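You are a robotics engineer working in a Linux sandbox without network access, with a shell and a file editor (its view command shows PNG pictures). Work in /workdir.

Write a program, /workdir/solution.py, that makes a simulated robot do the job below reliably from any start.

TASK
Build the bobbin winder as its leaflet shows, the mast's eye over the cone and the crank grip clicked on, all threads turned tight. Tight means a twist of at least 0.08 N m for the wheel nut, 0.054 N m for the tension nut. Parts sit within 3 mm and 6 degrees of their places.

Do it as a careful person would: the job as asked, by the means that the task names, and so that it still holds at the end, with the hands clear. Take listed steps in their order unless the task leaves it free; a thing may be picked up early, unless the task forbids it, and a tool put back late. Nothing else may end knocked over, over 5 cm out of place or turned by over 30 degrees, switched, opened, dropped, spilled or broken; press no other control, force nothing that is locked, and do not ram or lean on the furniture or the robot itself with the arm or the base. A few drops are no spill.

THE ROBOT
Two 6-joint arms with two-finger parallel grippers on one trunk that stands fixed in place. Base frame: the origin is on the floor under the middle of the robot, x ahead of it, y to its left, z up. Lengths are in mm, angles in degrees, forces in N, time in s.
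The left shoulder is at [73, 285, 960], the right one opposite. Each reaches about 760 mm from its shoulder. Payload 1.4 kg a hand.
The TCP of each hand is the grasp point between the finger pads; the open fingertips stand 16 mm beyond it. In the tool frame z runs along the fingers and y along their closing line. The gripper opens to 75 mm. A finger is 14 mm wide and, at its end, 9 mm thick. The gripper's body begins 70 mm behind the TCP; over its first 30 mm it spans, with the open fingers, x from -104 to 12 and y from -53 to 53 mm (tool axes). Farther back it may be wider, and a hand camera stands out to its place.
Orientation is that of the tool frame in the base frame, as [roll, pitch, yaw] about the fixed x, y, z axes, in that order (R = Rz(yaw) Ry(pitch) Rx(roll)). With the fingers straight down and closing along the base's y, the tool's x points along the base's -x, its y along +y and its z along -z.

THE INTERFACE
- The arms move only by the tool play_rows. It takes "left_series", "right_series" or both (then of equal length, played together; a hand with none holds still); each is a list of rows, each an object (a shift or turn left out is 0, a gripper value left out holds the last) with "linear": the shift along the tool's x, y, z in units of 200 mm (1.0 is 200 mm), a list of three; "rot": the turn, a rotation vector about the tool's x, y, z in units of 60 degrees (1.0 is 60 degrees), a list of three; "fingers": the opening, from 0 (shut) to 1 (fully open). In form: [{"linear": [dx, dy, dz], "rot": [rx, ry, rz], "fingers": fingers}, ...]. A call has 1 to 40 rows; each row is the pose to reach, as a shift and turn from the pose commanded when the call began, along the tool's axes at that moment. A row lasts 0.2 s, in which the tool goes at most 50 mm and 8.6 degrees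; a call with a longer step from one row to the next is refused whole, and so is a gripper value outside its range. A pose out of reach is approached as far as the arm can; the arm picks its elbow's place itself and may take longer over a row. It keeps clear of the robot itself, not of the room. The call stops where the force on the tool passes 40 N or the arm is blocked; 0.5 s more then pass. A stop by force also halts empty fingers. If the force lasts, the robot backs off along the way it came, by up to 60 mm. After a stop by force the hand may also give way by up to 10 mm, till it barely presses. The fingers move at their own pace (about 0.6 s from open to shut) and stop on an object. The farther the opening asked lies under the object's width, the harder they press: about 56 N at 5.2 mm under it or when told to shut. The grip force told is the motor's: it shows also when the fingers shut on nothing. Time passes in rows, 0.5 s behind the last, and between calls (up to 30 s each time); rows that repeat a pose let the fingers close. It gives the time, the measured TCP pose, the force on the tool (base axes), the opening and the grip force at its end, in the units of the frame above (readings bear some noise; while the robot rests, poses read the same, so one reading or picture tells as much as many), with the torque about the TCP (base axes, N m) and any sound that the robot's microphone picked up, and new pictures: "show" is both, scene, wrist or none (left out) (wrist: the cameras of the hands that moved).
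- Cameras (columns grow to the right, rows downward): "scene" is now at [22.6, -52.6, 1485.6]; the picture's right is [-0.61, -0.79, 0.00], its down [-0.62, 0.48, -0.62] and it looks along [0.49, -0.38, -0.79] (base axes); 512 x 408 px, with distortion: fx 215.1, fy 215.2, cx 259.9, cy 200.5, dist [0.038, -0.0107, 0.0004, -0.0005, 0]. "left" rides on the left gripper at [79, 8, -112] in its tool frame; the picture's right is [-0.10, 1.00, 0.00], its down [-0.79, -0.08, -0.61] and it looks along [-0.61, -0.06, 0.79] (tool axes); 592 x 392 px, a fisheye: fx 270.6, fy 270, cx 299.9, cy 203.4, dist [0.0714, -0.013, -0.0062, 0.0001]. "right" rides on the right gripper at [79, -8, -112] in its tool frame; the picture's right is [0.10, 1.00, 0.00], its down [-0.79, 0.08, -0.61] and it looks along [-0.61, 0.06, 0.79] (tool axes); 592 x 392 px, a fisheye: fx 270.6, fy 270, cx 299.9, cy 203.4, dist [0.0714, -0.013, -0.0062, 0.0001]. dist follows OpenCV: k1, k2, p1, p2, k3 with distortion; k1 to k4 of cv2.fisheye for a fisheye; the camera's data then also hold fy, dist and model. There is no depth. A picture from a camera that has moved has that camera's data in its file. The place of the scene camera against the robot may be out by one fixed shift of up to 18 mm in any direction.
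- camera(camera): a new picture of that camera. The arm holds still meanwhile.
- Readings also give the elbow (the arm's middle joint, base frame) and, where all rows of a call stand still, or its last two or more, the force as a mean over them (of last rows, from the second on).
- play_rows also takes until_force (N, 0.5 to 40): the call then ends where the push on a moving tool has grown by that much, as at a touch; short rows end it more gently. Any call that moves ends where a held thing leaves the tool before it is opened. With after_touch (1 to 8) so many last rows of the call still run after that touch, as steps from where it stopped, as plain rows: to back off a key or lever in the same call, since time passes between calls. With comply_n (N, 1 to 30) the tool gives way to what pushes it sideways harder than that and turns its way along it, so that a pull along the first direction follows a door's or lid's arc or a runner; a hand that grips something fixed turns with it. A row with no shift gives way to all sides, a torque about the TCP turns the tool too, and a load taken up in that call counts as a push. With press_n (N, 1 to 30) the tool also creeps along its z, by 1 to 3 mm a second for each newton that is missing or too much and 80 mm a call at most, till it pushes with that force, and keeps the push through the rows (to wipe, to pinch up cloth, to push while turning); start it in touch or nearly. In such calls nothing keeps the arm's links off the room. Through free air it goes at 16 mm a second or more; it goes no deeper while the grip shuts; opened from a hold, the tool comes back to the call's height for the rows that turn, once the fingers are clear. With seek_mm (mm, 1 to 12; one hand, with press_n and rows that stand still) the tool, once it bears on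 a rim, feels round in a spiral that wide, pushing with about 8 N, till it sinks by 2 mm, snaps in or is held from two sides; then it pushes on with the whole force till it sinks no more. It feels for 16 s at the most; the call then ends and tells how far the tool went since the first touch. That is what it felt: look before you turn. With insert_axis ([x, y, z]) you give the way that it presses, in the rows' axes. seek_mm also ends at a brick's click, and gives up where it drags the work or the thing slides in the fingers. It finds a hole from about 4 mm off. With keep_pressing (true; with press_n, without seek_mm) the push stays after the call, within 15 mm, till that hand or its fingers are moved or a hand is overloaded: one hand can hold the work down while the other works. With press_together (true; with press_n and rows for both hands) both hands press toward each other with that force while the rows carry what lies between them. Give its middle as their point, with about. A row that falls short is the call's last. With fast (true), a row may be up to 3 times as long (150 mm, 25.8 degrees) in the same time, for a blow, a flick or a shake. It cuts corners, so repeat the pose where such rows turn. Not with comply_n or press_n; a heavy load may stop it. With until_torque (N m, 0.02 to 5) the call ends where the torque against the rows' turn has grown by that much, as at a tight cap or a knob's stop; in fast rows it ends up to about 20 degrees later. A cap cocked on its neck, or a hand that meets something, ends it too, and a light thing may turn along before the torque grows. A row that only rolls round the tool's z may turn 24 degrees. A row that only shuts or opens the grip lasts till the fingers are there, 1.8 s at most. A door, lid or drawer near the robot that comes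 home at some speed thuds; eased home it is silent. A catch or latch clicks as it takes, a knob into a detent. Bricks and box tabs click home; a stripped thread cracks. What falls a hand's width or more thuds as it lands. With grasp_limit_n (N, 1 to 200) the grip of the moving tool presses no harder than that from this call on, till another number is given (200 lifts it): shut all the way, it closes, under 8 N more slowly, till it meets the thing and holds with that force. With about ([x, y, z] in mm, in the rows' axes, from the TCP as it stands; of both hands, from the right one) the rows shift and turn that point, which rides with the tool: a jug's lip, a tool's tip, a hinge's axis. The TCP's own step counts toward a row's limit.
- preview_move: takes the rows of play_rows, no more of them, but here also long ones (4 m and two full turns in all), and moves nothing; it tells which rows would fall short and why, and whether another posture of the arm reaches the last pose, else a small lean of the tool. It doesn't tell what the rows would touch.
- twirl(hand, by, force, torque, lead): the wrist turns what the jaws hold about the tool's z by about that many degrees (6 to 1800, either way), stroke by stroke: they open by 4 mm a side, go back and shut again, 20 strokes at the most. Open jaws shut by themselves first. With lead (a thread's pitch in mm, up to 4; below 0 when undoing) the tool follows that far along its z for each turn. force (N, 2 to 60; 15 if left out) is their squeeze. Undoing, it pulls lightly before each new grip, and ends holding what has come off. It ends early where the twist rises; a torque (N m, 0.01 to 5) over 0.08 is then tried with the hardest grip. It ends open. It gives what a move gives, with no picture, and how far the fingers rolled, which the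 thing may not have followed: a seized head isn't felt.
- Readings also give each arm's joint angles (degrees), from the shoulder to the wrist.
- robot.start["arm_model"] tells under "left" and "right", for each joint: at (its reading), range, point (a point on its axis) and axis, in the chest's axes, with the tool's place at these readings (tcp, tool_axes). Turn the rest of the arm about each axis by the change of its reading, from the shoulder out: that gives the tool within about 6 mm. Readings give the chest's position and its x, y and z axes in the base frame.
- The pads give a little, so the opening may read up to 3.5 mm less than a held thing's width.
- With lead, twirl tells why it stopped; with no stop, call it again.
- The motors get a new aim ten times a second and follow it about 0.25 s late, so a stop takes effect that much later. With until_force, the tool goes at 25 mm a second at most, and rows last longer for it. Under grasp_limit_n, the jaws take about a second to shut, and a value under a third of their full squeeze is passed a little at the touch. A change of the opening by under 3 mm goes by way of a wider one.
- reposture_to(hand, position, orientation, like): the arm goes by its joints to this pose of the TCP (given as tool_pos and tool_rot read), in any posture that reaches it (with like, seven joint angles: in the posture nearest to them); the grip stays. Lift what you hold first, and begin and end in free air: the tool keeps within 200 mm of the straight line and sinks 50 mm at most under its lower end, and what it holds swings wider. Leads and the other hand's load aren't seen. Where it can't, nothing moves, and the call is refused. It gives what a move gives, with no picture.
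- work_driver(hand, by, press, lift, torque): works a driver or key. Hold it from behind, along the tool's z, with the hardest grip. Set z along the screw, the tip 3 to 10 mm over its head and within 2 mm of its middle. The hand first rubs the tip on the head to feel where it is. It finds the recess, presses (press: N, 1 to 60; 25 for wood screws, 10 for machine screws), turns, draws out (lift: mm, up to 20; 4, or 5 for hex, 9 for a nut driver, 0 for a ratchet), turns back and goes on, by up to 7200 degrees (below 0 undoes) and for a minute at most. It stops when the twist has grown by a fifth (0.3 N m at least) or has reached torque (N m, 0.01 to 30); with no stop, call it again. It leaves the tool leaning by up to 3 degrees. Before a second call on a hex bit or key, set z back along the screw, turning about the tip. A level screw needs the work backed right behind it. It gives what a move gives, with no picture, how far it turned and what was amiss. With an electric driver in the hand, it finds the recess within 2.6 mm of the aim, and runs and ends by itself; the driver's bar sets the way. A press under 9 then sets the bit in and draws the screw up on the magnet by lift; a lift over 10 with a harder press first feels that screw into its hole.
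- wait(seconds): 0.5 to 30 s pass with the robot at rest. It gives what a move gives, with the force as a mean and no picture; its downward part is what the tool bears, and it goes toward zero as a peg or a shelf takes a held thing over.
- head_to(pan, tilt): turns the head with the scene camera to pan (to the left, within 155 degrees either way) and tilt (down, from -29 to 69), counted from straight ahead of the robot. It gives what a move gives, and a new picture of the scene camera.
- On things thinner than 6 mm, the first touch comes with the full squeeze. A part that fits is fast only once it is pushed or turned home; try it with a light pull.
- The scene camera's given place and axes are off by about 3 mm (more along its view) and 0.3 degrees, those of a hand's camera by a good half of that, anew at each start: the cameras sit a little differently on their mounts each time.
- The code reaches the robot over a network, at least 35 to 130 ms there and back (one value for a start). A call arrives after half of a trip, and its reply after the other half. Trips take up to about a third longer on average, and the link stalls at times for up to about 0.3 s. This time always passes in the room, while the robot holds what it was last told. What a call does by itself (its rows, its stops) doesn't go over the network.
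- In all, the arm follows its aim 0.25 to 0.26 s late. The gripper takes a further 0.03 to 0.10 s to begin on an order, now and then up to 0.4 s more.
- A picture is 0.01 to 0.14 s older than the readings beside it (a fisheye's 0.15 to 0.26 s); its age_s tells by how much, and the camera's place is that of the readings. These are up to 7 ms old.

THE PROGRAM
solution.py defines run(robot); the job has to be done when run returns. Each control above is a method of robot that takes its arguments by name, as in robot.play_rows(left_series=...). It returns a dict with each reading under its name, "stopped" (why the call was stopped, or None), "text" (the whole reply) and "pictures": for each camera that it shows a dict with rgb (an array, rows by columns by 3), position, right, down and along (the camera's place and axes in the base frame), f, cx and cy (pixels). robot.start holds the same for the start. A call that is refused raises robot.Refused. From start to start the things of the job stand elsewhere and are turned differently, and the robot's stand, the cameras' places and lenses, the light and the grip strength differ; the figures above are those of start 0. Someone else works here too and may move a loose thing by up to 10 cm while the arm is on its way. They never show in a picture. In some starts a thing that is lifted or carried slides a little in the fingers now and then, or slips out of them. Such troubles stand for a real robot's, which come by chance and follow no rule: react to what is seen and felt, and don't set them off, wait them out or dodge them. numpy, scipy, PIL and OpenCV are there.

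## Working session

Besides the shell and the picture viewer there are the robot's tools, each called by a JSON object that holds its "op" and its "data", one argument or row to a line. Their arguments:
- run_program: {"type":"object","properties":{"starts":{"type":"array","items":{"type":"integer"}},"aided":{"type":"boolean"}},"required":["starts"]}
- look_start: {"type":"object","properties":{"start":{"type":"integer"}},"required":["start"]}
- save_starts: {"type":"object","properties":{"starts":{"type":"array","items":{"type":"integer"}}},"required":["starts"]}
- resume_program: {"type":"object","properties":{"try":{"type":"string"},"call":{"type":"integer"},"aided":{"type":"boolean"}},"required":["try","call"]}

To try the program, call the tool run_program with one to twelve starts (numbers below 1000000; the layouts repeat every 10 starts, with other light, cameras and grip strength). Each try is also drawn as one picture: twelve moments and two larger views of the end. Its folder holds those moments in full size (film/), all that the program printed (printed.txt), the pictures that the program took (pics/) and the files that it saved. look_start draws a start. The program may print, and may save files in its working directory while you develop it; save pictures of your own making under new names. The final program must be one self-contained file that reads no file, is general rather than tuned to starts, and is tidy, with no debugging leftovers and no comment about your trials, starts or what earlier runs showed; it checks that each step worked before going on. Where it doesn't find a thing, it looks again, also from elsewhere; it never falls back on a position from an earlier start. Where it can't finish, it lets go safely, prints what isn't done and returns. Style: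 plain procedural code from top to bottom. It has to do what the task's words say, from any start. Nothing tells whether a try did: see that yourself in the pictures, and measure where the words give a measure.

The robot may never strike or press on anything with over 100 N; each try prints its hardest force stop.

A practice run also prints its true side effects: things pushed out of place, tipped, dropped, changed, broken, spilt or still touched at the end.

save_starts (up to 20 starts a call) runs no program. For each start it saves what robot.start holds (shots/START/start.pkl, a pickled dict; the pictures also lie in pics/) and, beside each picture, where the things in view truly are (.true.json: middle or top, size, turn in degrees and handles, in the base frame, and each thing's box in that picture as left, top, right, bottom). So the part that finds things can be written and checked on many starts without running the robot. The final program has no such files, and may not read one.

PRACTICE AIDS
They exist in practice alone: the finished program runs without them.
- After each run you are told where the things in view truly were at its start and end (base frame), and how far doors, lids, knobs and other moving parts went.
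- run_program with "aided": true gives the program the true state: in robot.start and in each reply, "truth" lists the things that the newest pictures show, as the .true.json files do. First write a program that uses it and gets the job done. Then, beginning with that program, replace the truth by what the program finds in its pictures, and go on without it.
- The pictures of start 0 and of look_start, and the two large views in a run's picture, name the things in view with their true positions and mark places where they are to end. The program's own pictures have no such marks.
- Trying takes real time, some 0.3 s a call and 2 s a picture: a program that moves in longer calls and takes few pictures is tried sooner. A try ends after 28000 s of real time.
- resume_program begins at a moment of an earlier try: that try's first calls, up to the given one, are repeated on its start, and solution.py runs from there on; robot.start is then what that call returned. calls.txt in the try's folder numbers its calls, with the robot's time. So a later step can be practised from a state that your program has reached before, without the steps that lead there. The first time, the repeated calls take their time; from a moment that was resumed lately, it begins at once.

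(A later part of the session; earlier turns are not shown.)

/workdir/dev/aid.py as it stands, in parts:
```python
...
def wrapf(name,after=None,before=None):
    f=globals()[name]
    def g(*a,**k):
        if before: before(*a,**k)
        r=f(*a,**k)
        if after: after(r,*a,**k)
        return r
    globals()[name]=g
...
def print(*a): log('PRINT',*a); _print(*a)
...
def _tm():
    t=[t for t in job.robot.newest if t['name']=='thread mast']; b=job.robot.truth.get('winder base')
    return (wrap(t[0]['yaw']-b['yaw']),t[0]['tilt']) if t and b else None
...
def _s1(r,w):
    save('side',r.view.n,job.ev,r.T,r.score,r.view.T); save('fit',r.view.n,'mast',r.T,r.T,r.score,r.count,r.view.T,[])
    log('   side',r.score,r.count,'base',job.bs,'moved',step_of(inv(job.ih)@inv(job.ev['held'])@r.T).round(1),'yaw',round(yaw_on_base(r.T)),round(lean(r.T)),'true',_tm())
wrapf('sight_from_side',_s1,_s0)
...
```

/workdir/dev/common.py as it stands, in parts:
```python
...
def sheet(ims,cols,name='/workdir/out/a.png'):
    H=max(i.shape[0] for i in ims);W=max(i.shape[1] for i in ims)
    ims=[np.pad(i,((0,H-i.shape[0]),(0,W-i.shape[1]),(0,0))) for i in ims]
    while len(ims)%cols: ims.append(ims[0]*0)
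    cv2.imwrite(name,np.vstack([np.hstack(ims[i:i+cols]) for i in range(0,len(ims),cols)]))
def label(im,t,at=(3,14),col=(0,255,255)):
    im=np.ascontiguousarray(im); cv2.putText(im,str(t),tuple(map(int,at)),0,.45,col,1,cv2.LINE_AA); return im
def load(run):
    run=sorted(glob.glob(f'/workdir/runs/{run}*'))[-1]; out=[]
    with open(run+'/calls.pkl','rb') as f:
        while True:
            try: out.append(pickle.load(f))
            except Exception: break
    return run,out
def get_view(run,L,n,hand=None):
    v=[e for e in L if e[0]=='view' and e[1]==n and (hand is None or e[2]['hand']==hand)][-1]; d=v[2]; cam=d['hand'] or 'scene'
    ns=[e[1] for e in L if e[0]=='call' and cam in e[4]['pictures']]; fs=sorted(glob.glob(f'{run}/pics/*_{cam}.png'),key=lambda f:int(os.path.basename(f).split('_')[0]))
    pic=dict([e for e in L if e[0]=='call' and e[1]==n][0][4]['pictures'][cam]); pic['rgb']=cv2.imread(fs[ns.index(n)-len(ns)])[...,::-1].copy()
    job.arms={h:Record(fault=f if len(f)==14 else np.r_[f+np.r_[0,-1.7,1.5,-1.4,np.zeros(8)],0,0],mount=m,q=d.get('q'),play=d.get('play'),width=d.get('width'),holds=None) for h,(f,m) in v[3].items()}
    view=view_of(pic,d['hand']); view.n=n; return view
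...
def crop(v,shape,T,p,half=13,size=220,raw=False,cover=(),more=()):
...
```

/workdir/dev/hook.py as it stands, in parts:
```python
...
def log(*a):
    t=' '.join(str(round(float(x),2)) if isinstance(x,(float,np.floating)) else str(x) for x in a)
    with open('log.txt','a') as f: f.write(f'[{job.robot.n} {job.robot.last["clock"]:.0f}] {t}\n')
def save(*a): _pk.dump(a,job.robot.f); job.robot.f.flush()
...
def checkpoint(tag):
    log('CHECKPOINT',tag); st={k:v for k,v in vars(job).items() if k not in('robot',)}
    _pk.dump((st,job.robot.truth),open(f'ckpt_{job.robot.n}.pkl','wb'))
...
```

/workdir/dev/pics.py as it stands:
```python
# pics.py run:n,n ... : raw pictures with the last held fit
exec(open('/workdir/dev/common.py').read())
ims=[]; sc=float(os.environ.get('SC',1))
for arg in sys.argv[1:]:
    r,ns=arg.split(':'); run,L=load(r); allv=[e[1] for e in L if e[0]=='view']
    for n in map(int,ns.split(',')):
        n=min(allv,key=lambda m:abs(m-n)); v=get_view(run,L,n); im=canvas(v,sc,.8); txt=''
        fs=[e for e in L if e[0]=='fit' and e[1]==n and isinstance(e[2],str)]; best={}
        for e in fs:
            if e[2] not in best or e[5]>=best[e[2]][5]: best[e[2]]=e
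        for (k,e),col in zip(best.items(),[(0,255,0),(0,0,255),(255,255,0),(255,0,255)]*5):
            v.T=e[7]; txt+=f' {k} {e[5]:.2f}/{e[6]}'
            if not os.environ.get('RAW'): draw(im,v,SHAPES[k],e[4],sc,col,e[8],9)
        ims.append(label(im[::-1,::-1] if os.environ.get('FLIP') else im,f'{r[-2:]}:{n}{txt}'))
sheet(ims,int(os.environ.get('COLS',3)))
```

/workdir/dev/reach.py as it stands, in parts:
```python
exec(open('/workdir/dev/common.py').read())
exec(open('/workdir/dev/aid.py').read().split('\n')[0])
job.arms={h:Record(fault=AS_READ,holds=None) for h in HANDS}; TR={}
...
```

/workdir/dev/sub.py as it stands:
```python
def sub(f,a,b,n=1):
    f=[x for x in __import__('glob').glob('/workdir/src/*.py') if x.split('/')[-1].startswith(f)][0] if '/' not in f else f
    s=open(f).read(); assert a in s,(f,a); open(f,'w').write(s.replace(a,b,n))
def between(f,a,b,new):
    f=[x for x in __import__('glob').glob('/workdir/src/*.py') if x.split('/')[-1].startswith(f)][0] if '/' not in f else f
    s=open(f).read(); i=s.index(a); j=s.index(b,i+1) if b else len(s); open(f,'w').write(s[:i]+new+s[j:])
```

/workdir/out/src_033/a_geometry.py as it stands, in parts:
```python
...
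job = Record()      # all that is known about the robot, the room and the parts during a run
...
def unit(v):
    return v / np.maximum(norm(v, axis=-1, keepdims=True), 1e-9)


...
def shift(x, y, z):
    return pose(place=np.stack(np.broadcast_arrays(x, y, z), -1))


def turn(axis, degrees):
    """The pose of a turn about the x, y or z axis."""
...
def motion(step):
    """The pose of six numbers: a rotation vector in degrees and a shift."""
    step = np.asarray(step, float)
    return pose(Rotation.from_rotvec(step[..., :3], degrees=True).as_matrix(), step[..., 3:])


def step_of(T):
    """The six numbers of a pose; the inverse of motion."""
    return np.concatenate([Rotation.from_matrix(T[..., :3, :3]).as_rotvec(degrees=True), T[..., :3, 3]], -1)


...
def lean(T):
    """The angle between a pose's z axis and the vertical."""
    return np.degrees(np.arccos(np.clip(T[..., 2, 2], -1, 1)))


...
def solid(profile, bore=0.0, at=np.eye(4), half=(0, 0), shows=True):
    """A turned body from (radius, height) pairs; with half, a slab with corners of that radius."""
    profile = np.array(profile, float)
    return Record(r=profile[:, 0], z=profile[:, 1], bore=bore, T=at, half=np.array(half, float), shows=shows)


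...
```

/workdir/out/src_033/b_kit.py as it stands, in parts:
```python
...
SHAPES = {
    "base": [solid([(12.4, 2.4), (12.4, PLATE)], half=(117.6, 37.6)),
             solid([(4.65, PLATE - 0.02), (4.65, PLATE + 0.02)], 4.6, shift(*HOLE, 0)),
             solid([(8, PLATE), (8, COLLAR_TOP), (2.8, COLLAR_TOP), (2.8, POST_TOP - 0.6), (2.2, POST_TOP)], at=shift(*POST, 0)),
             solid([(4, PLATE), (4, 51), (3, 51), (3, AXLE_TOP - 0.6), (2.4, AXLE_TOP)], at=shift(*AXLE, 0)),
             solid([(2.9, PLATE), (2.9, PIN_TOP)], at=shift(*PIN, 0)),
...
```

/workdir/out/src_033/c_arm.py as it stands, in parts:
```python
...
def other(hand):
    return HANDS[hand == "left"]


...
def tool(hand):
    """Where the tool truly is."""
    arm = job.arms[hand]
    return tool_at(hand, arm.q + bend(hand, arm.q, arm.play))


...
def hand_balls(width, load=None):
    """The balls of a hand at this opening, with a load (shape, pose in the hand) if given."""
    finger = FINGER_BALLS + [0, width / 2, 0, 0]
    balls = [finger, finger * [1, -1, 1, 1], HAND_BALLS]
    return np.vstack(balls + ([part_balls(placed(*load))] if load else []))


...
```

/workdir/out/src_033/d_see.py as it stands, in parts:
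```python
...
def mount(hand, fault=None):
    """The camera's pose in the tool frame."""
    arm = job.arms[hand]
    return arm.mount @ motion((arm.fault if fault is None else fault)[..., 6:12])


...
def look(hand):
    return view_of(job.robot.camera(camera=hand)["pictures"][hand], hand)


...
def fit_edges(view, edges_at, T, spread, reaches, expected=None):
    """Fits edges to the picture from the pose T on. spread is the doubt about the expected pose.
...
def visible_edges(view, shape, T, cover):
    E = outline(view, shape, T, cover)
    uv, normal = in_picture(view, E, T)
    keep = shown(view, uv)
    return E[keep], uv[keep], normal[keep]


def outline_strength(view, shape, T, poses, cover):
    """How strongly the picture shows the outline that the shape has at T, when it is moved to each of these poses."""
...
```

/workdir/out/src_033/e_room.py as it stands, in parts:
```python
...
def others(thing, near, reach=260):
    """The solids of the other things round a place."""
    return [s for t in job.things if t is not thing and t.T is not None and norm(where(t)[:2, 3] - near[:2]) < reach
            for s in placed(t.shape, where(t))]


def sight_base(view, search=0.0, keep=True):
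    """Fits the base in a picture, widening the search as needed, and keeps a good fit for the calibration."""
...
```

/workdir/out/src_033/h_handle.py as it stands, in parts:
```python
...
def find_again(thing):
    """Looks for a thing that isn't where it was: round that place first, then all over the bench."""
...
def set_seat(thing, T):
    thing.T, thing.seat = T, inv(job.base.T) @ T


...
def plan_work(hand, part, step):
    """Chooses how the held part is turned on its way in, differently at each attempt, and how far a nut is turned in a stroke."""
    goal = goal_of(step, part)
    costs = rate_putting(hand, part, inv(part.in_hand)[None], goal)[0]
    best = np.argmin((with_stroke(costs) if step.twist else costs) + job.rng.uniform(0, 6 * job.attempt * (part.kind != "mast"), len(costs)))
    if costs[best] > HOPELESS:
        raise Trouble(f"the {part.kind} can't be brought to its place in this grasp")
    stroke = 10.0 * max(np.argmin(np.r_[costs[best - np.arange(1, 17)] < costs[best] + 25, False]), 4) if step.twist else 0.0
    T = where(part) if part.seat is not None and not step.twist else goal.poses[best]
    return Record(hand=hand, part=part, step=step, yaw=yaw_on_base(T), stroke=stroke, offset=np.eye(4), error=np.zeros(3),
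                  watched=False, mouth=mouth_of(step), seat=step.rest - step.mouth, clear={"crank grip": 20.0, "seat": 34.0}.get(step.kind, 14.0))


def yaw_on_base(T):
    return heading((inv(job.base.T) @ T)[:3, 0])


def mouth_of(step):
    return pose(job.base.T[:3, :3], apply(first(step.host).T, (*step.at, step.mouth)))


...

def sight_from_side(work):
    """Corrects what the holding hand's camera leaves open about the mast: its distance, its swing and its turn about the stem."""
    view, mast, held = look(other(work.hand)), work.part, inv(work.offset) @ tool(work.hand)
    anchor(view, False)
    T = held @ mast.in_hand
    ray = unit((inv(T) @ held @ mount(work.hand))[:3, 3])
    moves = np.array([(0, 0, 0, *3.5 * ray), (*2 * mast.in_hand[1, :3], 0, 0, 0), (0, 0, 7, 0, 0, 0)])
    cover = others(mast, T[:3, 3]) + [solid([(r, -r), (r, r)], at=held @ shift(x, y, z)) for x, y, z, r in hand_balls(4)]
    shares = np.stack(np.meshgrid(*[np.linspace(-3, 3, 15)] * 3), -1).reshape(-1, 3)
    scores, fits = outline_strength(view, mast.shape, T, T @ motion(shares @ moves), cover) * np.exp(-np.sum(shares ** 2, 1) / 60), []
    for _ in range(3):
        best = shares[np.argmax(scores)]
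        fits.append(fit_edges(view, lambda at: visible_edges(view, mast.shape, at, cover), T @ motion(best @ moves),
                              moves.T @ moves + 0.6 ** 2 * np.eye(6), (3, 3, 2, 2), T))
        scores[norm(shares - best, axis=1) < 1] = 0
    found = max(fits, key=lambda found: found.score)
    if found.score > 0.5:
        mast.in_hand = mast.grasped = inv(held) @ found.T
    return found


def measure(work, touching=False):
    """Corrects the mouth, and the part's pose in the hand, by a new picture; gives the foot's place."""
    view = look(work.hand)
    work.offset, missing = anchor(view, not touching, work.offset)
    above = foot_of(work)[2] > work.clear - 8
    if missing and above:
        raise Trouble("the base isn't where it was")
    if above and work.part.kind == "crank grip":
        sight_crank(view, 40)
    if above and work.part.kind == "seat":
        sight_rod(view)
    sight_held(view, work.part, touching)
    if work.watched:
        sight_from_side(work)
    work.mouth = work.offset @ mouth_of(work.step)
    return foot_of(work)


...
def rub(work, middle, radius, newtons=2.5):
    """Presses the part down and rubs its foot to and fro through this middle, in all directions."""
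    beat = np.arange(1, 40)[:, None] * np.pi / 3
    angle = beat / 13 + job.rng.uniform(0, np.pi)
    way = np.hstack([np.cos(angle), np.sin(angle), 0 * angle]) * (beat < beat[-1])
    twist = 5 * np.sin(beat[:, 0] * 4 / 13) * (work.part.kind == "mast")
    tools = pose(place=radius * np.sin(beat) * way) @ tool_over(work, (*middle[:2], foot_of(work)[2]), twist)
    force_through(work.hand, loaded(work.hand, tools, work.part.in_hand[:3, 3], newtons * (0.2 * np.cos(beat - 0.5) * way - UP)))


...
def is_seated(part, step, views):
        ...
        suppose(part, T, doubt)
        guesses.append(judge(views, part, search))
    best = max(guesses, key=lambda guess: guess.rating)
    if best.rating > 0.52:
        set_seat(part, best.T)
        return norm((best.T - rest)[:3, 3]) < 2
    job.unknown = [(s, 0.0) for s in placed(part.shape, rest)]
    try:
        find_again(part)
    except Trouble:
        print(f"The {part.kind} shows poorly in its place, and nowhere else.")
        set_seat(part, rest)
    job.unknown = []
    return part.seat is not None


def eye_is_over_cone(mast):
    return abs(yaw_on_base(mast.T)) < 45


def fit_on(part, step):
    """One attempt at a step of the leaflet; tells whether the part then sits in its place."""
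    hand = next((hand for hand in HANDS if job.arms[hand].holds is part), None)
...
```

```bash
cd /workdir; cat dev/sub.py dev/common.py; cat > /tmp/e1.py <<'EOF'
exec(open('dev/sub.py').read())
between('h','def sight_from_side(work):','def measure(work','''def fit_along(view, shape, T, moves, cover):
    """Fits a shape that may lie off T by up to three times each of two moves."""
    shares = np.stack(np.meshgrid(*[np.linspace(-3, 3, 31)] * 2), -1).reshape(-1, 2)
    scores = outline_strength(view, shape, T, T @ motion(shares @ moves), cover) * np.exp(-np.sum(shares ** 2, 1) / 40)
    return fit_edges(view, lambda at: visible_edges(view, shape, at, cover), T @ motion(shares[np.argmax(scores)] @ moves),
                     moves.T @ moves + 0.7 ** 2 * np.eye(6), (3, 3, 2, 2), T)


def sight_from_side(work):
    """Corrects what the holding hand's camera leaves open about the mast: its foot's distance, and its turn about the stem."""
    view, mast, held = look(other(work.hand)), work.part, inv(work.offset) @ tool(work.hand)
    base, T = sight_base(view, 20, keep=False), held @ mast.in_hand
    view.T = job.base.T @ inv(base.T) @ view.T
    ray, swing = unit((inv(T) @ held @ mount(work.hand))[:3, 3]), step_of(inv(mast.in_hand) @ turn("y", 1.5) @ mast.in_hand)
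    cover = others(mast, T[:3, 3]) + [solid([(r, -r), (r, r)], at=held @ shift(x, y, z)) for x, y, z, r in hand_balls(4)]
    for piece, move, told in ((mast.shape[:2], (0, 0, 0, *2.5 * ray), (1, 1, 0, 1, 1, 1)), (mast.shape[2:], (0, 0, 8, 0, 0, 0), (0, 0, 1, 0, 0, 0))):
        found = fit_along(view, piece, T, np.array([move, swing]), cover)
        trust = base.good * (found.count > 25) * np.clip((found.score - 0.45) / 0.2, 0, 0.7)
        work.correction += trust * np.array(told) * (step_of(inv(T) @ found.T) - work.correction)
    mast.in_hand = mast.in_hand @ motion(work.correction)


''')
sub('h','watched=False, mouth=mouth_of(step)','watched=False, correction=np.zeros(6), mouth=mouth_of(step)')
EOF
python /tmp/e1.py; grep -n "correction" src/h_handle.py
```

```text
def sub(f,a,b,n=1):
    f=[x for x in __import__('glob').glob('/workdir/src/*.py') if x.split('/')[-1].startswith(f)][0] if '/' not in f else f
    s=open(f).read(); assert a in s,(f,a); open(f,'w').write(s.replace(a,b,n))
def between(f,a,b,new):
    f=[x for x in __import__('glob').glob('/workdir/src/*.py') if x.split('/')[-1].startswith(f)][0] if '/' not in f else f
    s=open(f).read(); i=s.index(a); j=s.index(b,i+1) if b else len(s); open(f,'w').write(s[:i]+new+s[j:])
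import sys,glob,pickle,time,os
for f in sorted(glob.glob('/workdir/src/*.py')): exec(compile(open(f).read(),f,'exec'),globals())
np.set_printoptions(precision=2,suppress=True,linewidth=200)
def canvas(view,sc=2,g=.7):
    im=cv2.resize(view.rgb[...,::-1],None,fx=sc,fy=sc,interpolation=cv2.INTER_CUBIC); return (255*(im/255.)**g).astype(np.uint8)
def dots(im,uv,sc,col=(0,255,0),r=12):
    for p in np.reshape(uv,(-1,2)):
        if abs(p).max()<2000: cv2.circle(im,tuple(np.round(((p+.5)*sc-.5)*16).astype(int)),r,col,-1,cv2.LINE_AA,4)
def draw(im,view,shape,T,sc,col=(0,255,0),cover=(),r=12): dots(im,visible_edges(view,shape,T,cover)[1],sc,col,r)
def sheet(ims,cols,name='/workdir/out/a.png'):
    H=max(i.shape[0] for i in ims);W=max(i.shape[1] for i in ims)
    ims=[np.pad(i,((0,H-i.shape[0]),(0,W-i.shape[1]),(0,0))) for i in ims]
    while len(ims)%cols: ims.append(ims[0]*0)
    cv2.imwrite(name,np.vstack([np.hstack(ims[i:i+cols]) for i in range(0,len(ims),cols)]))
def label(im,t,at=(3,14),col=(0,255,255)):
    im=np.ascontiguousarray(im); cv2.putText(im,str(t),tuple(map(int,at)),0,.45,col,1,cv2.LINE_AA); return im
def load(run):
    run=sorted(glob.glob(f'/workdir/runs/{run}*'))[-1]; out=[]
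    with open(run+'/calls.pkl','rb') as f:
        while True:
            try: out.append(pickle.load(f))
            except Exception: break
    return run,out
def get_view(run,L,n,hand=None):
    v=[e for e in L if e[0]=='view' and e[1]==n and (hand is None or e[2]['hand']==hand)][-1]; d=v[2]; cam=d['hand'] or 'scene'
    ns=[e[1] for e in L if e[0]=='call' and cam in e[4]['pictures']]; fs=sorted(glob.glob(f'{run}/pics/*_{cam}.png'),key=lambda f:int(os.path.basename(f).split('_')[0]))
    pic=dict([e for e in L if e[0]=='call' and e[1]==n][0][4]['pictures'][cam]); pic['rgb']=cv2.imread(fs[ns.index(n)-len(ns)])[...,::-1].copy()
    job.arms={h:Record(fault=f if len(f)==14 else np.r_[f+np.r_[0,-1.7,1.5,-1.4,np.zeros(8)],0,0],mount=m,q=d.get('q'),play=d.get('play'),width=d.get('width'),holds=None) for h,(f,m) in v[3].items()}
    view=view_of(pic,d['hand']); view.n=n; return view
def reading(r,h): return pose(Rotation.from_euler('xyz',r[h+'_tool_rot'],degrees=True).as_matrix(),r[h+'_tool_pos'])
def crop(v,shape,T,p,half=13,size=220,raw=False,cover=(),more=()):
    c=pixels(v,apply(T,p)); d=norm(apply(T,p)-v.T[:3,3]); hp=half*270/d; sc=size/2/hp
    M=np.array([[sc,0,size/2-sc*c[0]],[0,sc,size/2-sc*c[1]]]); im=cv2.warpAffine(v.rgb[...,::-1],M,(size,size),flags=cv2.INTER_CUBIC).astype(float)
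    lo,hi=np.percentile(im,[1,98]); im=(255*np.clip((im-lo*.6)/(hi-lo*.6+1),0,1)**.8).astype(np.uint8)
    if not raw:
        for (sh,TT,cv),col in zip([(shape,T,cover)]+list(more),[(0,0,255),(0,255,0),(255,255,0),(255,0,255)]*9):
            for u in visible_edges(v,sh,TT,cv)[1]:
                if abs(M@np.r_[u,1]).max()<2000: cv2.circle(im,tuple(np.round((M@np.r_[u,1])*16).astype(int)),13,col,-1,cv2.LINE_AA,4)
    return im[::-1,::-1].copy()
def dimfit(make,P,free,items,spread,iters=4,prior=1.5):
    """items: records with view,T,cover. Gauss-Newton on the shape's numbers with poses free."""
    from scipy.spatial import cKDTree
    P=dict(P); P0=dict(P)
    for it in range(iters):
        H=np.eye(len(free))/prior**2; g=np.array([(P0[k]-P[k])/prior**2 for k in free]); sc=[]
        for m in items:
            v=m.view; T0=getattr(m,'T0',m.T); f=fit_edges(v,lambda at:visible_edges(v,make(P),at,m.cover),m.T,spread,(3,2,2),T0); m.T=f.T; m.score=f.score; sc.append(f.score)
            E,uv,nn=visible_edges(v,make(P),m.T,m.cover)
            if len(E)<10: continue
            reach=3 if it<iters-2 else 2
            off,con=nearest_edges(v.rgb.astype(np.float32),uv,nn,reach); w=np.clip(con/.06,0,1)**2/(1+(off/(.3*reach+.2))**2)**2*E[:,9]
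            moved=project(v,apply(inv(v.T)@m.T,E[:,:3]+.05*np.eye(3)[:,None])); sl=np.sum((moved-uv)*nn,-1).T/.05
            Jp=np.column_stack([np.radians(np.cross(E[:,:3],sl)),sl]); Jd=[]
            for k in free:
                E2=outline(v,make({**P,k:P[k]+.05}),m.T); d,i=cKDTree(np.c_[E2[:,:3],E2[:,6:9]*2]).query(np.c_[E[:,:3],E[:,6:9]*2]); dd=E2[i,:3]-E[:,:3]; dd-=np.sum(dd*E[:,3:6],1,keepdims=True)*E[:,3:6]
                Jd.append(np.where(norm(dd,axis=1)<.08,np.sum(dd*sl,1)/.05,0))
            Jd=np.array(Jd).T; A=Jp.T@(Jp*w[:,None])+np.diag(1/np.square(spread)); B=Jp.T@(Jd*w[:,None])
            H+=Jd.T@(Jd*w[:,None])-B.T@np.linalg.solve(A,B); g+=Jd.T@(w*off)-B.T@np.linalg.solve(A,Jp.T@(w*off)-step_of(inv(T0)@m.T)/np.square(spread))
        st=np.linalg.solve(H,g)
        for k,s in zip(free,st): P[k]+=float(np.clip(1.3*s,-1,1))
    print('score',np.round(np.mean(sc),3),len(items),{k:(round(P[k],2),round(float(s),2)) for k,s in zip(free,np.sqrt(np.diag(inv(H))))})
    return P
def plot(series,W=330,H=330,title=''):
    im=np.full((H,W,3),255,np.uint8); P=np.vstack([np.c_[x,y] for x,y in series]); lo,hi=P.min(0),P.max(0); hi=np.maximum(hi,lo+1e-6)
    f=lambda p:np.c_[20+(p[:,0]-lo[0])/(hi[0]-lo[0])*(W-30),H-20-(p[:,1]-lo[1])/(hi[1]-lo[1])*(H-40)].astype(np.int32)
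    for v in (0,):
        cv2.polylines(im,[f(np.array([[lo[0],v],[hi[0],v]])),f(np.array([[v,lo[1]],[v,hi[1]]]))],False,(200,200,200))
    for (x,y),c in zip(series,[(200,0,0),(0,0,200),(0,150,0),(150,0,150),(0,130,200)]*5):
        u=f(np.c_[x,y]); cv2.polylines(im,[u],False,c,1,cv2.LINE_AA)
        for p in u: cv2.circle(im,tuple(map(int,p)),2,c,-1)
    return label(im,f'{title} x {lo[0]:.1f}..{hi[0]:.1f} y {lo[1]:.2f}..{hi[1]:.2f}',col=(0,0,0))
335:                  watched=False, correction=np.zeros(6), mouth=mouth_of(step), seat=step.rest - step.mouth, clear={"crank grip": 20.0, "seat": 34.0}.get(step.kind, 14.0))
394:        work.correction += trust * np.array(told) * (step_of(inv(T) @ found.T) - work.correction)
395:    mast.in_hand = mast.in_hand @ motion(work.correction)
```

```bash
cd /workdir; cat > dev/t11.py <<'EOF'
exec(open('/workdir/dev/common.py').read())
import re
for r in sys.argv[1:]:
    run,L=load(r); txt=open(run+'/log.txt').read()
    for e in [e for e in L if e[0]=='side'][:9]:
        n=e[1]; v=get_view(run,L,n); ev=e[2]; job.things=[Record(kind=k,T=T,shape=SHAPES[k]) for k,T in ev['things']]; job.base=job.things[0]
        base=sight_base(v,20,keep=False); v.T=job.base.T@inv(base.T)@v.T; held=ev['held']; ih=ev['in_hand']; T=held@ih
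        ray,swing=unit((inv(T)@held@mount(ev['hand']))[:3,3]),step_of(inv(ih)@turn('y',1.5)@ih)
        cover=others(None,T[:3,3])+[solid([(r_,-r_),(r_,r_)],at=held@shift(x,y,z)) for x,y,z,r_ in hand_balls(4)]
        a=fit_along(v,SHAPES['mast'][:2],T,np.array([(0,0,0,*2.5*ray),swing]),cover); b=fit_along(v,SHAPES['mast'][2:],T,np.array([(0,0,8,0,0,0),swing]),cover)
        tr=re.search(rf'\[{n} \d+\]    side.*true (.*)',txt).group(1)
        print(r[-3:],n,f'base {base.score:.2f} {base.count} foot {a.score:.2f} {a.count}',step_of(inv(T)@a.T).round(1),f'arm {b.score:.2f} {b.count} yaw {yaw_on_base(T):.0f} -> {yaw_on_base(b.T):.0f}',tr)
EOF
python dev/t11.py 033_start120 033_start122 033_start124 033_start125 033_start126 033_start129
```

```text
120 220 base 0.77 333 foot 0.76 103 [-0.6 -0.4 -0.   0.4 -0.9 -0.3] arm 0.59 82 yaw 5 -> 5 (5.0, 1)
120 223 base 0.80 333 foot 0.71 95 [-0.6 -0.3 -0.1  0.2 -0.7 -0.4] arm 0.64 81 yaw 1 -> -1 (0.0, 1)
120 226 base 0.75 334 foot 0.70 93 [-0.3 -0.1 -0.1  0.2 -0.6 -0.4] arm 0.58 80 yaw -0 -> -1 (-1.0, 1)
120 232 base 0.75 335 foot 0.34 138 [-0.9 -0.8 -0.   3.  -3.6  0.2] arm 0.37 96 yaw 1 -> 14 (1.0, 8)
120 237 base 0.78 333 foot 0.37 127 [-0.2 -0.7  0.  -0.1  0.1 -1. ] arm 0.37 96 yaw 1 -> 7 (1.0, 7)
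120 242 base 0.80 333 foot 0.42 130 [-0.1 -0.4  0.  -0.2  0.1 -0.8] arm 0.39 96 yaw 0 -> 5 (1.0, 6)
120 246 base 0.77 331 foot 0.39 125 [ 0.  -0.2  0.  -0.7  0.8 -0.6] arm 0.40 96 yaw -0 -> 10 (1.0, 6)
120 251 base 0.74 333 foot 0.34 127 [-0.1 -0.   0.  -0.4  0.5 -0.1] arm 0.43 95 yaw -0 -> 5 (1.0, 5)
120 255 base 0.76 333 foot 0.33 129 [-0.4 -0.1 -0.   3.7 -3.9  1.4] arm 0.42 95 yaw -0 -> 2 (1.0, 5)
122 275 base 0.56 356 foot 0.50 124 [ 0.2  0.3 -0.  -0.1  0.  -0. ] arm 0.43 93 yaw 91 -> 95 (91.0, 3)
122 278 base 0.55 355 foot 0.58 105 [ 0.1 -0.  -0.  -0.5  0.7 -0.2] arm 0.63 86 yaw 90 -> 89 (90.0, 1)
122 281 base 0.58 357 foot 0.53 106 [ 0.3  0.1 -0.  -0.5  0.7 -0.2] arm 0.59 90 yaw 91 -> 90 (91.0, 1)
122 287 base 0.58 356 foot 0.59 76 [ 0.6  0.2  0.  -0.7  1.2 -0.2] arm 0.72 85 yaw 91 -> 90 (90.0, 2)
122 313 base 0.59 376 foot 0.48 98 [-0.1 -1.2 -0.1  2.5  0.   0.3] arm 0.39 73 yaw 1 -> -1 (-15.0, 1)
122 316 base 0.59 377 foot 0.51 94 [-0.1 -0.3 -0.1  2.7  0.3  0.6] arm 0.25 73 yaw -0 -> 5 (-16.0, 1)
122 319 base 0.60 377 foot 0.61 94 [-0.  -0.8 -0.   3.   0.3  0.3] arm 0.34 77 yaw 0 -> 2 (-17.0, 0)
122 327 base 0.62 377 foot 0.61 99 [ 0.1 -1.6 -0.1  1.1  0.3 -1. ] arm 0.42 64 yaw 2 -> 4 (-13.0, 1)
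122 331 base 0.63 375 foot 0.51 95 [-0.1  0.2 -0.1 -0.7 -0.1 -0.2] arm 0.37 58 yaw 1 -> -1 (-16.0, 1)
124 264 base 0.74 378 foot 0.85 24 [ 0.   0.1  0.  -0.1  0.1 -0. ] arm 0.58 54 yaw 1 -> 7 (-2.0, 2)
124 267 base 0.75 378 foot 0.75 28 [-0.1 -0.1  0.   0.1 -0.3 -0. ] arm 0.58 52 yaw -3 -> -13 (-7.0, 1)
124 274 base 0.74 378 foot 0.00 0 [ 0. -0. -0. -0.  0. -0.] arm 0.41 58 yaw -2 -> 1 (2.0, 1)
124 278 base 0.73 378 foot 0.00 0 [-0.  0. -0. -0.  0.  0.] arm 0.55 56 yaw -2 -> 0 (0.0, 1)
125 256 base 0.75 254 foot 0.64 176 [ 1.   0.3  0.2 -0.1  0.   0.3] arm 0.60 102 yaw -1 -> -3 (-4.0, 1)
125 259 base 0.74 255 foot 0.65 174 [ 0.4  0.2  0.1 -1.1  1.1 -0.4] arm 0.29 101 yaw 0 -> 3 (2.0, 1)
125 262 base 0.72 255 foot 0.66 172 [ 0.1  0.   0.1  0.2 -0.5  0.1] arm 0.62 101 yaw 3 -> 1 (0.0, 0)
125 268 base 0.61 254 foot 0.46 129 [ 1.1  0.4 -0.1 -1.4  2.7 -0.2] arm 0.70 99 yaw 2 -> 0 (0.0, 3)
125 272 base 0.58 255 foot 0.63 123 [ 1.3  0.6  0.1 -0.2  0.4  0.6] arm 0.42 99 yaw -0 -> 0 (-3.0, 1)
126 398 base 0.74 377 foot 0.72 69 [ 0.5  0.2  0.1 -0.6  1.1  0. ] arm 0.64 48 yaw 2 -> 2 (0.0, 0)
126 401 base 0.74 377 foot 0.68 51 [ 0.  0.  0.  0. -0.  0.] arm 0.59 43 yaw -1 -> 3 (-3.0, 0)
126 404 base 0.70 378 foot 0.69 20 [ 0.   0.  -0.   0.   0.1  0. ] arm 0.57 29 yaw -3 -> -2 (-6.0, 0)
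126 410 base 0.71 378 foot 0.67 12 [ 0.  -0.  -0.  -0.1  0.  -0. ] arm 0.69 48 yaw 1 -> 4 (0.0, 2)
129 305 base 0.61 315 foot 0.59 125 [ 0.1  0.4 -0.   1.5 -1.6  0.5] arm 0.54 97 yaw 90 -> 94 (91.0, 1)
129 308 base 0.62 315 foot 0.50 116 [ 0.4  0.2 -0.1 -0.1  0.3  0.1] arm 0.56 91 yaw 90 -> 89 (87.0, 0)
129 311 base 0.62 315 foot 0.50 125 [-0.4 -0.4 -0.  -0.2  0.3 -0.2] arm 0.55 97 yaw 89 -> 92 (91.0, 1)
129 316 base 0.60 315 foot 0.47 77 [ 1.6  1.5  0.  -2.   2.4  0.3] arm 0.39 97 yaw 87 -> 93 (90.0, 2)
129 320 base 0.61 315 foot 0.57 72 [ 1.3  1.2  0.  -0.6  1.1  0.6] arm 0.42 97 yaw 91 -> 83 (90.0, 2)
129 348 base 0.74 379 foot 0.58 96 [ 0.  -0.7 -0.1  3.2  0.1  1.2] arm 0.64 70 yaw 0 -> -3 (-11.0, 0)
129 351 base 0.70 378 foot 0.62 96 [ 0.1 -0.7  0.1  1.9  0.4  0.1] arm 0.42 71 yaw 3 -> 10 (-4.0, 1)
129 354 base 0.72 378 foot 0.58 89 [-0.1  0.3 -0.1 -1.7 -0.  -0.8] arm 0.40 70 yaw -2 -> -1 (-14.0, 1)
129 362 base 0.73 379 foot 0.53 96 [-0.  -0.8 -0.   0.5  0.1 -0.5] arm 0.53 68 yaw 1 -> 3 (-14.0, 2)
```

```bash
cd /workdir; cat > /tmp/v.py <<'EOF'
exec(open('/workdir/dev/common.py').read())
ims=[]
for r,n,y in (('033_start122',319,-17),('033_start129',354,-12),('033_start124',267,-4),('033_start125',259,2)):
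    run,L=load(r); e=[e for e in L if e[0]=='side' and e[1]==n][0]; v=get_view(run,L,n); ev=e[2]; job.things=[Record(kind=k,T=T,shape=SHAPES[k]) for k,T in ev['things']]; job.base=job.things[0]
    base=sight_base(v,20,keep=False); v.T=job.base.T@inv(base.T)@v.T; T0=ev['held']@ev['in_hand']
    for raw in (1,0): ims.append(label(crop(v,SHAPES['mast'],T0,(-20,-15,110),100,380,raw,more=[(SHAPES['mast'],T0@turn('z',y),())]),f'{r[-3:]}:{n}'))
sheet(ims,4)
EOF
python /tmp/v.py
```

```text
(no output)
```

View /workdir/out/a.png

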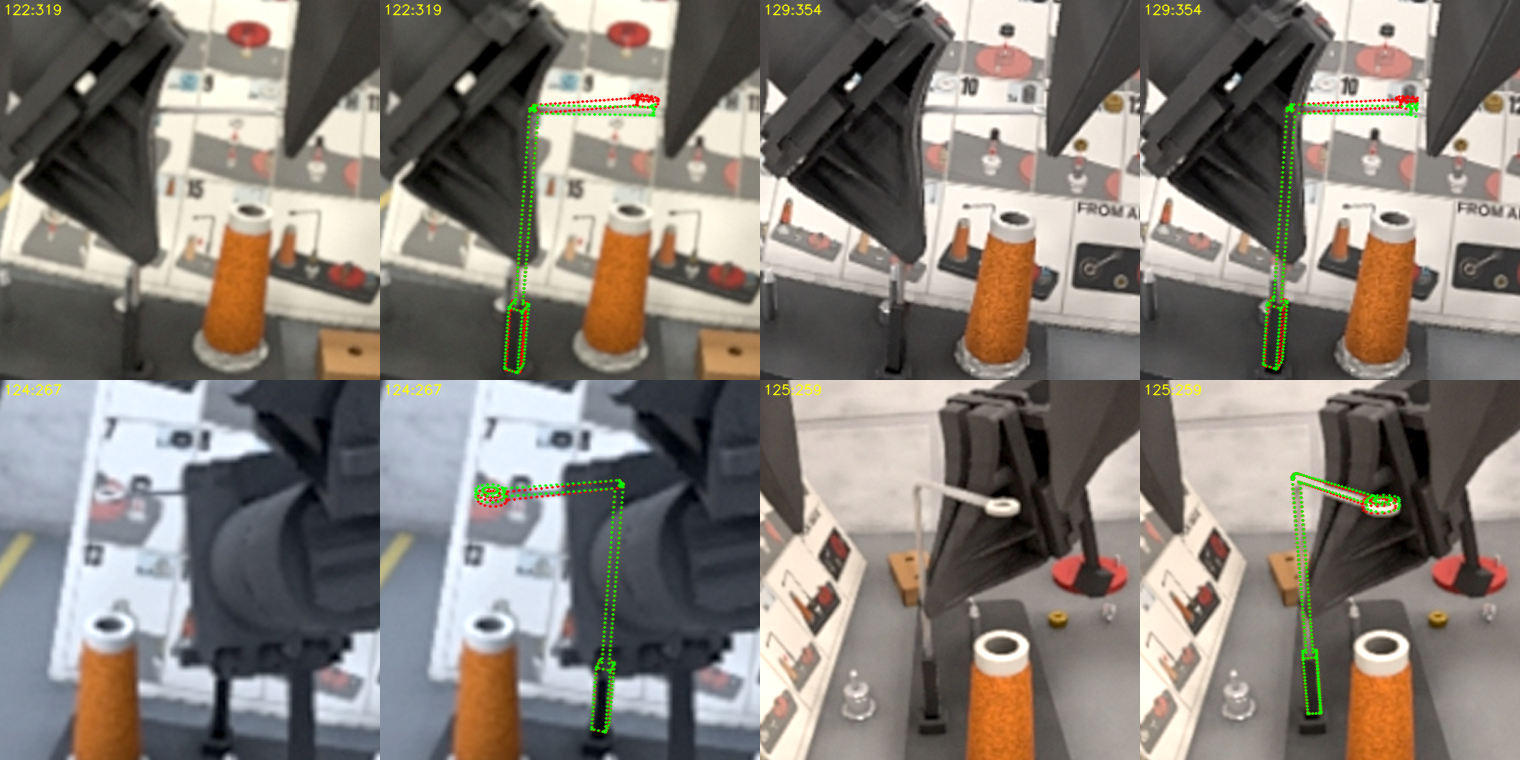

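```bash
cd /workdir; cat > /tmp/e2.py <<'EOF'
exec(open('dev/sub.py').read())
sub('h','twist = 5 * np.sin(beat','twist = (3 * radius - 1) * np.sin(beat')
between('h','''    try:
        find_again(part)
    except Trouble:
        print(f"The {part.kind} shows''','def eye_is_over_cone','''    try:
        find_again(part)
    except Trouble:
        if tall:
            part.T = rest
            raise
        print(f"The {part.kind} shows poorly in its place, and nowhere else.")
        set_seat(part, rest)
    finally:
        job.unknown = []
    return part.seat is not None


''')
sub('/workdir/dev/aid.py',"""    save('side',r.view.n,job.ev,r.T,r.score,r.view.T); save('fit',r.view.n,'mast',r.T,r.T,r.score,r.count,r.view.T,[])
    log('   side',r.score,r.count,'base',job.bs,'moved',step_of(inv(job.ih)@inv(job.ev['held'])@r.T).round(1),'yaw',round(yaw_on_base(r.T)),round(lean(r.T)),'true',_tm())""",
"""    a,b=job.fa[-2:]; T=job.ev['held']@w.part.in_hand; save('side',a.view.n,job.ev,T,a.score,a.view.T)
    log('   side foot',a.score,a.count,'arm',b.score,b.count,'base',job.bs,'corr',w.correction.round(1),'yaw',round(yaw_on_base(T)),round(lean(T)),'true',_tm())
wrapf('fit_along',lambda r,*a:setattr(job,'fa',getattr(job,'fa',[])[-1:]+[r]))""")
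sub('/workdir/dev/hook.py',"if k not in('robot',)}","if k not in('robot','fa')}")
EOF
python /tmp/e2.py; cat dev/calls.py; python dev/calls.py 033_start126 210 226 | cut -c1-220
```

```text
exec(open('/workdir/dev/common.py').read())
run,L=load(sys.argv[1]); a,b=int(sys.argv[2]),int(sys.argv[3]); job.arms={h:Record(fault=AS_READ) for h in HANDS}; aim={}
for e in L:
    if e[0]!='call': continue
    n,name,k,r=e[1:]
    if name=='start': aim={h:reading(r,h) for h in HANDS}
    if 'clock' not in r: continue
    for h in HANDS:
        rows=k.get(h+'_series')
        if name=='reposture_to' and k['hand']==h: aim[h]=pose(Rotation.from_euler('xyz',k['orientation'],degrees=True).as_matrix(),k['position'])
        elif rows and 'linear' in rows[-1]: aim[h]=aim[h]@motion(np.r_[np.multiply(rows[-1]['rot'],60),np.multiply(rows[-1]['linear'],200)])
        if a<=n<=b and (rows or k.get('hand')==h):
            q=joints_for(h,reading(r,h),AS_READ); ex=[l for l in r['text'].split('\n') if l.strip() and not l.startswith(('left','right','chest','head','clock'))]
            print(n,name[:4],h[0],len(rows or []),'q',q.round(1),'aim-q',(joints_for(h,aim[h],AS_READ)-q).round(1),'d',(aim[h]-reading(r,h))[:3,3].round(0),'F',r[h+'_wrist_force'],'w',r[h+'_grip_width'],r['stopped'] or '',ex or '')
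    if r.get('stopped'): aim={h:reading(r,h) for h in HANDS}
211 repo r 0 q [ 34.3  57.5  40.4  60.9 -34.9 -54.9] aim-q [ 0.  -0.2  0.5 -0.2  0.1  0. ] d [-1. -0. -1.] F [1.3, -1.3, 0.3] w 74.8  
212 play r 17 q [ 22.5  50.2  97.3 -19.6 -21.2  46.1] aim-q [-0.1 -0.5  0.3 -0.3  0.2  0. ] d [ 1. -1.  4.] F [1.1, -0.2, -0.5] w 0.0  
214 play r 19 q [ 20.8  59.6  85.9 -18.2 -20.4  47.2] aim-q [ 0.1  2.5  0.7  2.4  2.  -0.6] d [-19.  -1. -37.] F [-1.3, -0.7, 5.5] w 0.0  
215 play r 15 q [ 24.8  49.8 109.8 -29.8 -22.7  44.1] aim-q [ 0.1 -0.1  0.8  1.8  0.2 -0.3] d [-10.  -3.  -8.] F [2.0, 0.7, 0.9] w 0.0  
216 play r 2 q [ 24.7  49.8 109.8 -29.8 -22.8  44.1] aim-q [ 0.  -0.  -0.1  0.1  0.  -0.1] d [0. 1. 0.] F [0.0, -0.3, -0.3] w 0.0  
217 play r 6 q [ 26.9  39.8 118.3 -27.8 -24.2  42.8] aim-q [ 0.2 -0.5  0.1  0.5 -0.4 -0.4] d [-1.  0.  2.] F [1.3, 0.7, -0.3] w 0.0  
218 repo r 0 q [ 26.8  39.8 118.2 -27.7 -24.2  42.8] aim-q [ 0.  -0.   0.  -0.2 -0.1 -0.1] d [0. 0. 0.] F [-0.1, -0.9, 0.6] w 0.0  
219 play r 13 q [ 22.2  44.   83.5  13.9 -12.6 -13.6] aim-q [-0.2  0.3 -0.2  0.2  0.2 -0.1] d [ 0. -1. -2.] F [-1.2, -0.1, 0.3] w 75.2  
221 repo r 0 q [ 22.3  43.9  83.5  14.  -12.7 -13.7] aim-q [-0.1  0.1  0.  -0.1  0.1  0.1] d [ 0. -1. -1.] F [0.2, 0.8, -0.6] w 75.2  
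222 play r 8 q [ 28.6  56.9  57.3  40.  -32.1 -46.7] aim-q [ 0.1  0.5 -0.5  0.5 -0.4 -0.2] d [-1. -0. -3.] F [1.2, 0.0, 0.6] w 75.2  
224 repo r 0 q [ 28.5  56.8  57.3  40.1 -32.  -46.6] aim-q [ 0.1  0.   0.  -0.1 -0.1 -0.1] d [-0.  1. -0.] F [0.5, 0.0, -0.4] w 75.2  
225 play r 16 q [  8.5  21.  105.2  16.4  15.   20.6] aim-q [-0.1 -0.5  0.2 -0.   0.   0.3] d [-0. -1.  2.] F [0.4, 0.6, -0.2] w 75.2  
```

```bash
cd /workdir; SC=1.2 COLS=2 python dev/pics.py 033_start126:204,213,220,276; python dev/calls.py 033_start126 271 279 | cut -c1-200;  python dev/calls.py 033_start126 333 341 | cut -c1-200; ls runs/033_start126 runs/033_start126/film
```

```text
271 repo r 0 q [16.5 29.6 92.7 18.1 -0.2  1.5] aim-q [-0.1 -0.1 -0.1 -0.1  0.1  0.1] d [ 1. -0.  2.] F [-0.7, -0.6, -0.8] w 75.2  
272 play r 12 q [ 23.5  53.7  88.3 -14.1 -22.5  44.8] aim-q [ 0.1  0.4 -0.2 -0.3 -0.   0.4] d [ 1.  1. -2.] F [-0.9, -0.4, -0.5] w 0.0  
274 play r 19 q [ 21.9  64.5  74.7 -11.7 -21.   45.9] aim-q [ 0.   1.9  1.2  2.6  1.2 -0.5] d [-20.  -4. -35.] F [-1.3, 0.7, 4.7] w 0.0  
275 play r 15 q [ 25.8  53.3 101.1 -24.3 -23.   42.9] aim-q [ 0.2  0.1  0.8  1.9 -0.  -0.3] d [-11.  -3. -10.] F [2.1, 0.5, 0.6] w 0.0  
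276 play r 2 q [ 25.8  53.3 101.2 -24.5 -23.   43. ] aim-q [ 0.1 -0.  -0.1  0.2  0.  -0.1] d [0. 1. 1.] F [-0.8, -0.8, 0.4] w 0.0  
277 play r 6 q [ 27.8  43.5 110.  -22.8 -24.4  41.6] aim-q [ 0.2 -0.5  0.3  0.1 -0.3 -0.3] d [-1.  0.  3.] F [1.2, 1.0, 0.0] w 0.0  
278 repo r 0 q [ 27.8  43.6 110.  -22.9 -24.4  41.7] aim-q [ 0.1 -0.1 -0.   0.1 -0.  -0. ] d [-0.  0.  0.] F [0.5, -0.3, -0.6] w 0.0  
279 play r 15 q [ 23.2  58.5  49.6  46.5 -16.8 -29.6] aim-q [-0.1 -0.   0.6 -0.5  0.2 -0.1] d [-0. -1. -2.] F [-0.8, -0.5, -0.3] w 74.9  
333 repo l 0 q [-50.5  52.9  37.9  59.6  29.3  37.9] aim-q [-0.   0.1 -0.1  0.2 -0.1  0. ] d [-0.  0. -0.] F [-0.5, 0.1, -0.8] w 74.5  
334 play l 23 q [ -0.5 -22.  114.2  77.5   2.1  -1.5] aim-q [ 0.7 -0.1  0.2  0.2 -0.4 -0.4] d [-2.  1. -1.] F [0.7, -0.1, -0.5] w 74.5  
335 repo r 0 q [  0.1 -21.1 113.9  76.1  -0.9   2.3] aim-q [-0.1  0.  -0.   0.   0.1 -0. ] d [0. 0. 0.] F [0.7, 0.8, 0.2] w 75.0  
336 play r 24 q [ 23.1  54.2  87.4 -13.8 -21.9  45.1] aim-q [-0.   0.5 -0.4 -0.1 -0.1  0.2] d [ 1.  0. -2.] F [-0.7, -0.3, 0.5] w 0.2  
338 play r 19 q [ 21.8  64.1  75.5 -11.9 -20.6  46.3] aim-q [-0.1  2.1  0.9  2.6  1.1 -0.6] d [-19.  -5. -35.] F [-1.4, -0.2, 4.1] w 0.2  
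339 play r 15 q [ 25.7  52.4 101.9 -25.7 -23.3  43.8] aim-q [ 0.2  0.6  0.6  3.   0.6 -0.8] d [-14.  -2. -17.] F [3.0, 0.7, 1.0] w 0.2  
340 play r 2 q [ 25.6  52.4 101.9 -25.7 -23.3  43.7] aim-q [ 0.1  0.  -0.1  0.1  0.1  0.1] d [0. 1. 0.] F [-0.1, 0.2, 0.5] w 0.2  
341 play r 6 q [ 27.6  42.6 111.  -24.5 -24.6  42.4] aim-q [ 0.3 -0.5  0.   0.6 -0.5 -0.4] d [-1.  1.  3.] F [0.6, -0.3, 0.0] w 0.2  
runs/033_start126:
calls.pkl
calls.txt
ckpt_109.pkl
ckpt_162.pkl
ckpt_201.pkl
ckpt_419.pkl
ckpt_72.pkl
film
film.png
log.txt
pics
printed.txt
solution.py

runs/033_start126/film:
00_0s.png
01_22s.png
02_60s.png
03_85s.png
04_152s.png
05_194s.png
06_281s.png
07_354s.png
08_510s.png
09_659s.png
10_866s.png
11_916s.png
```

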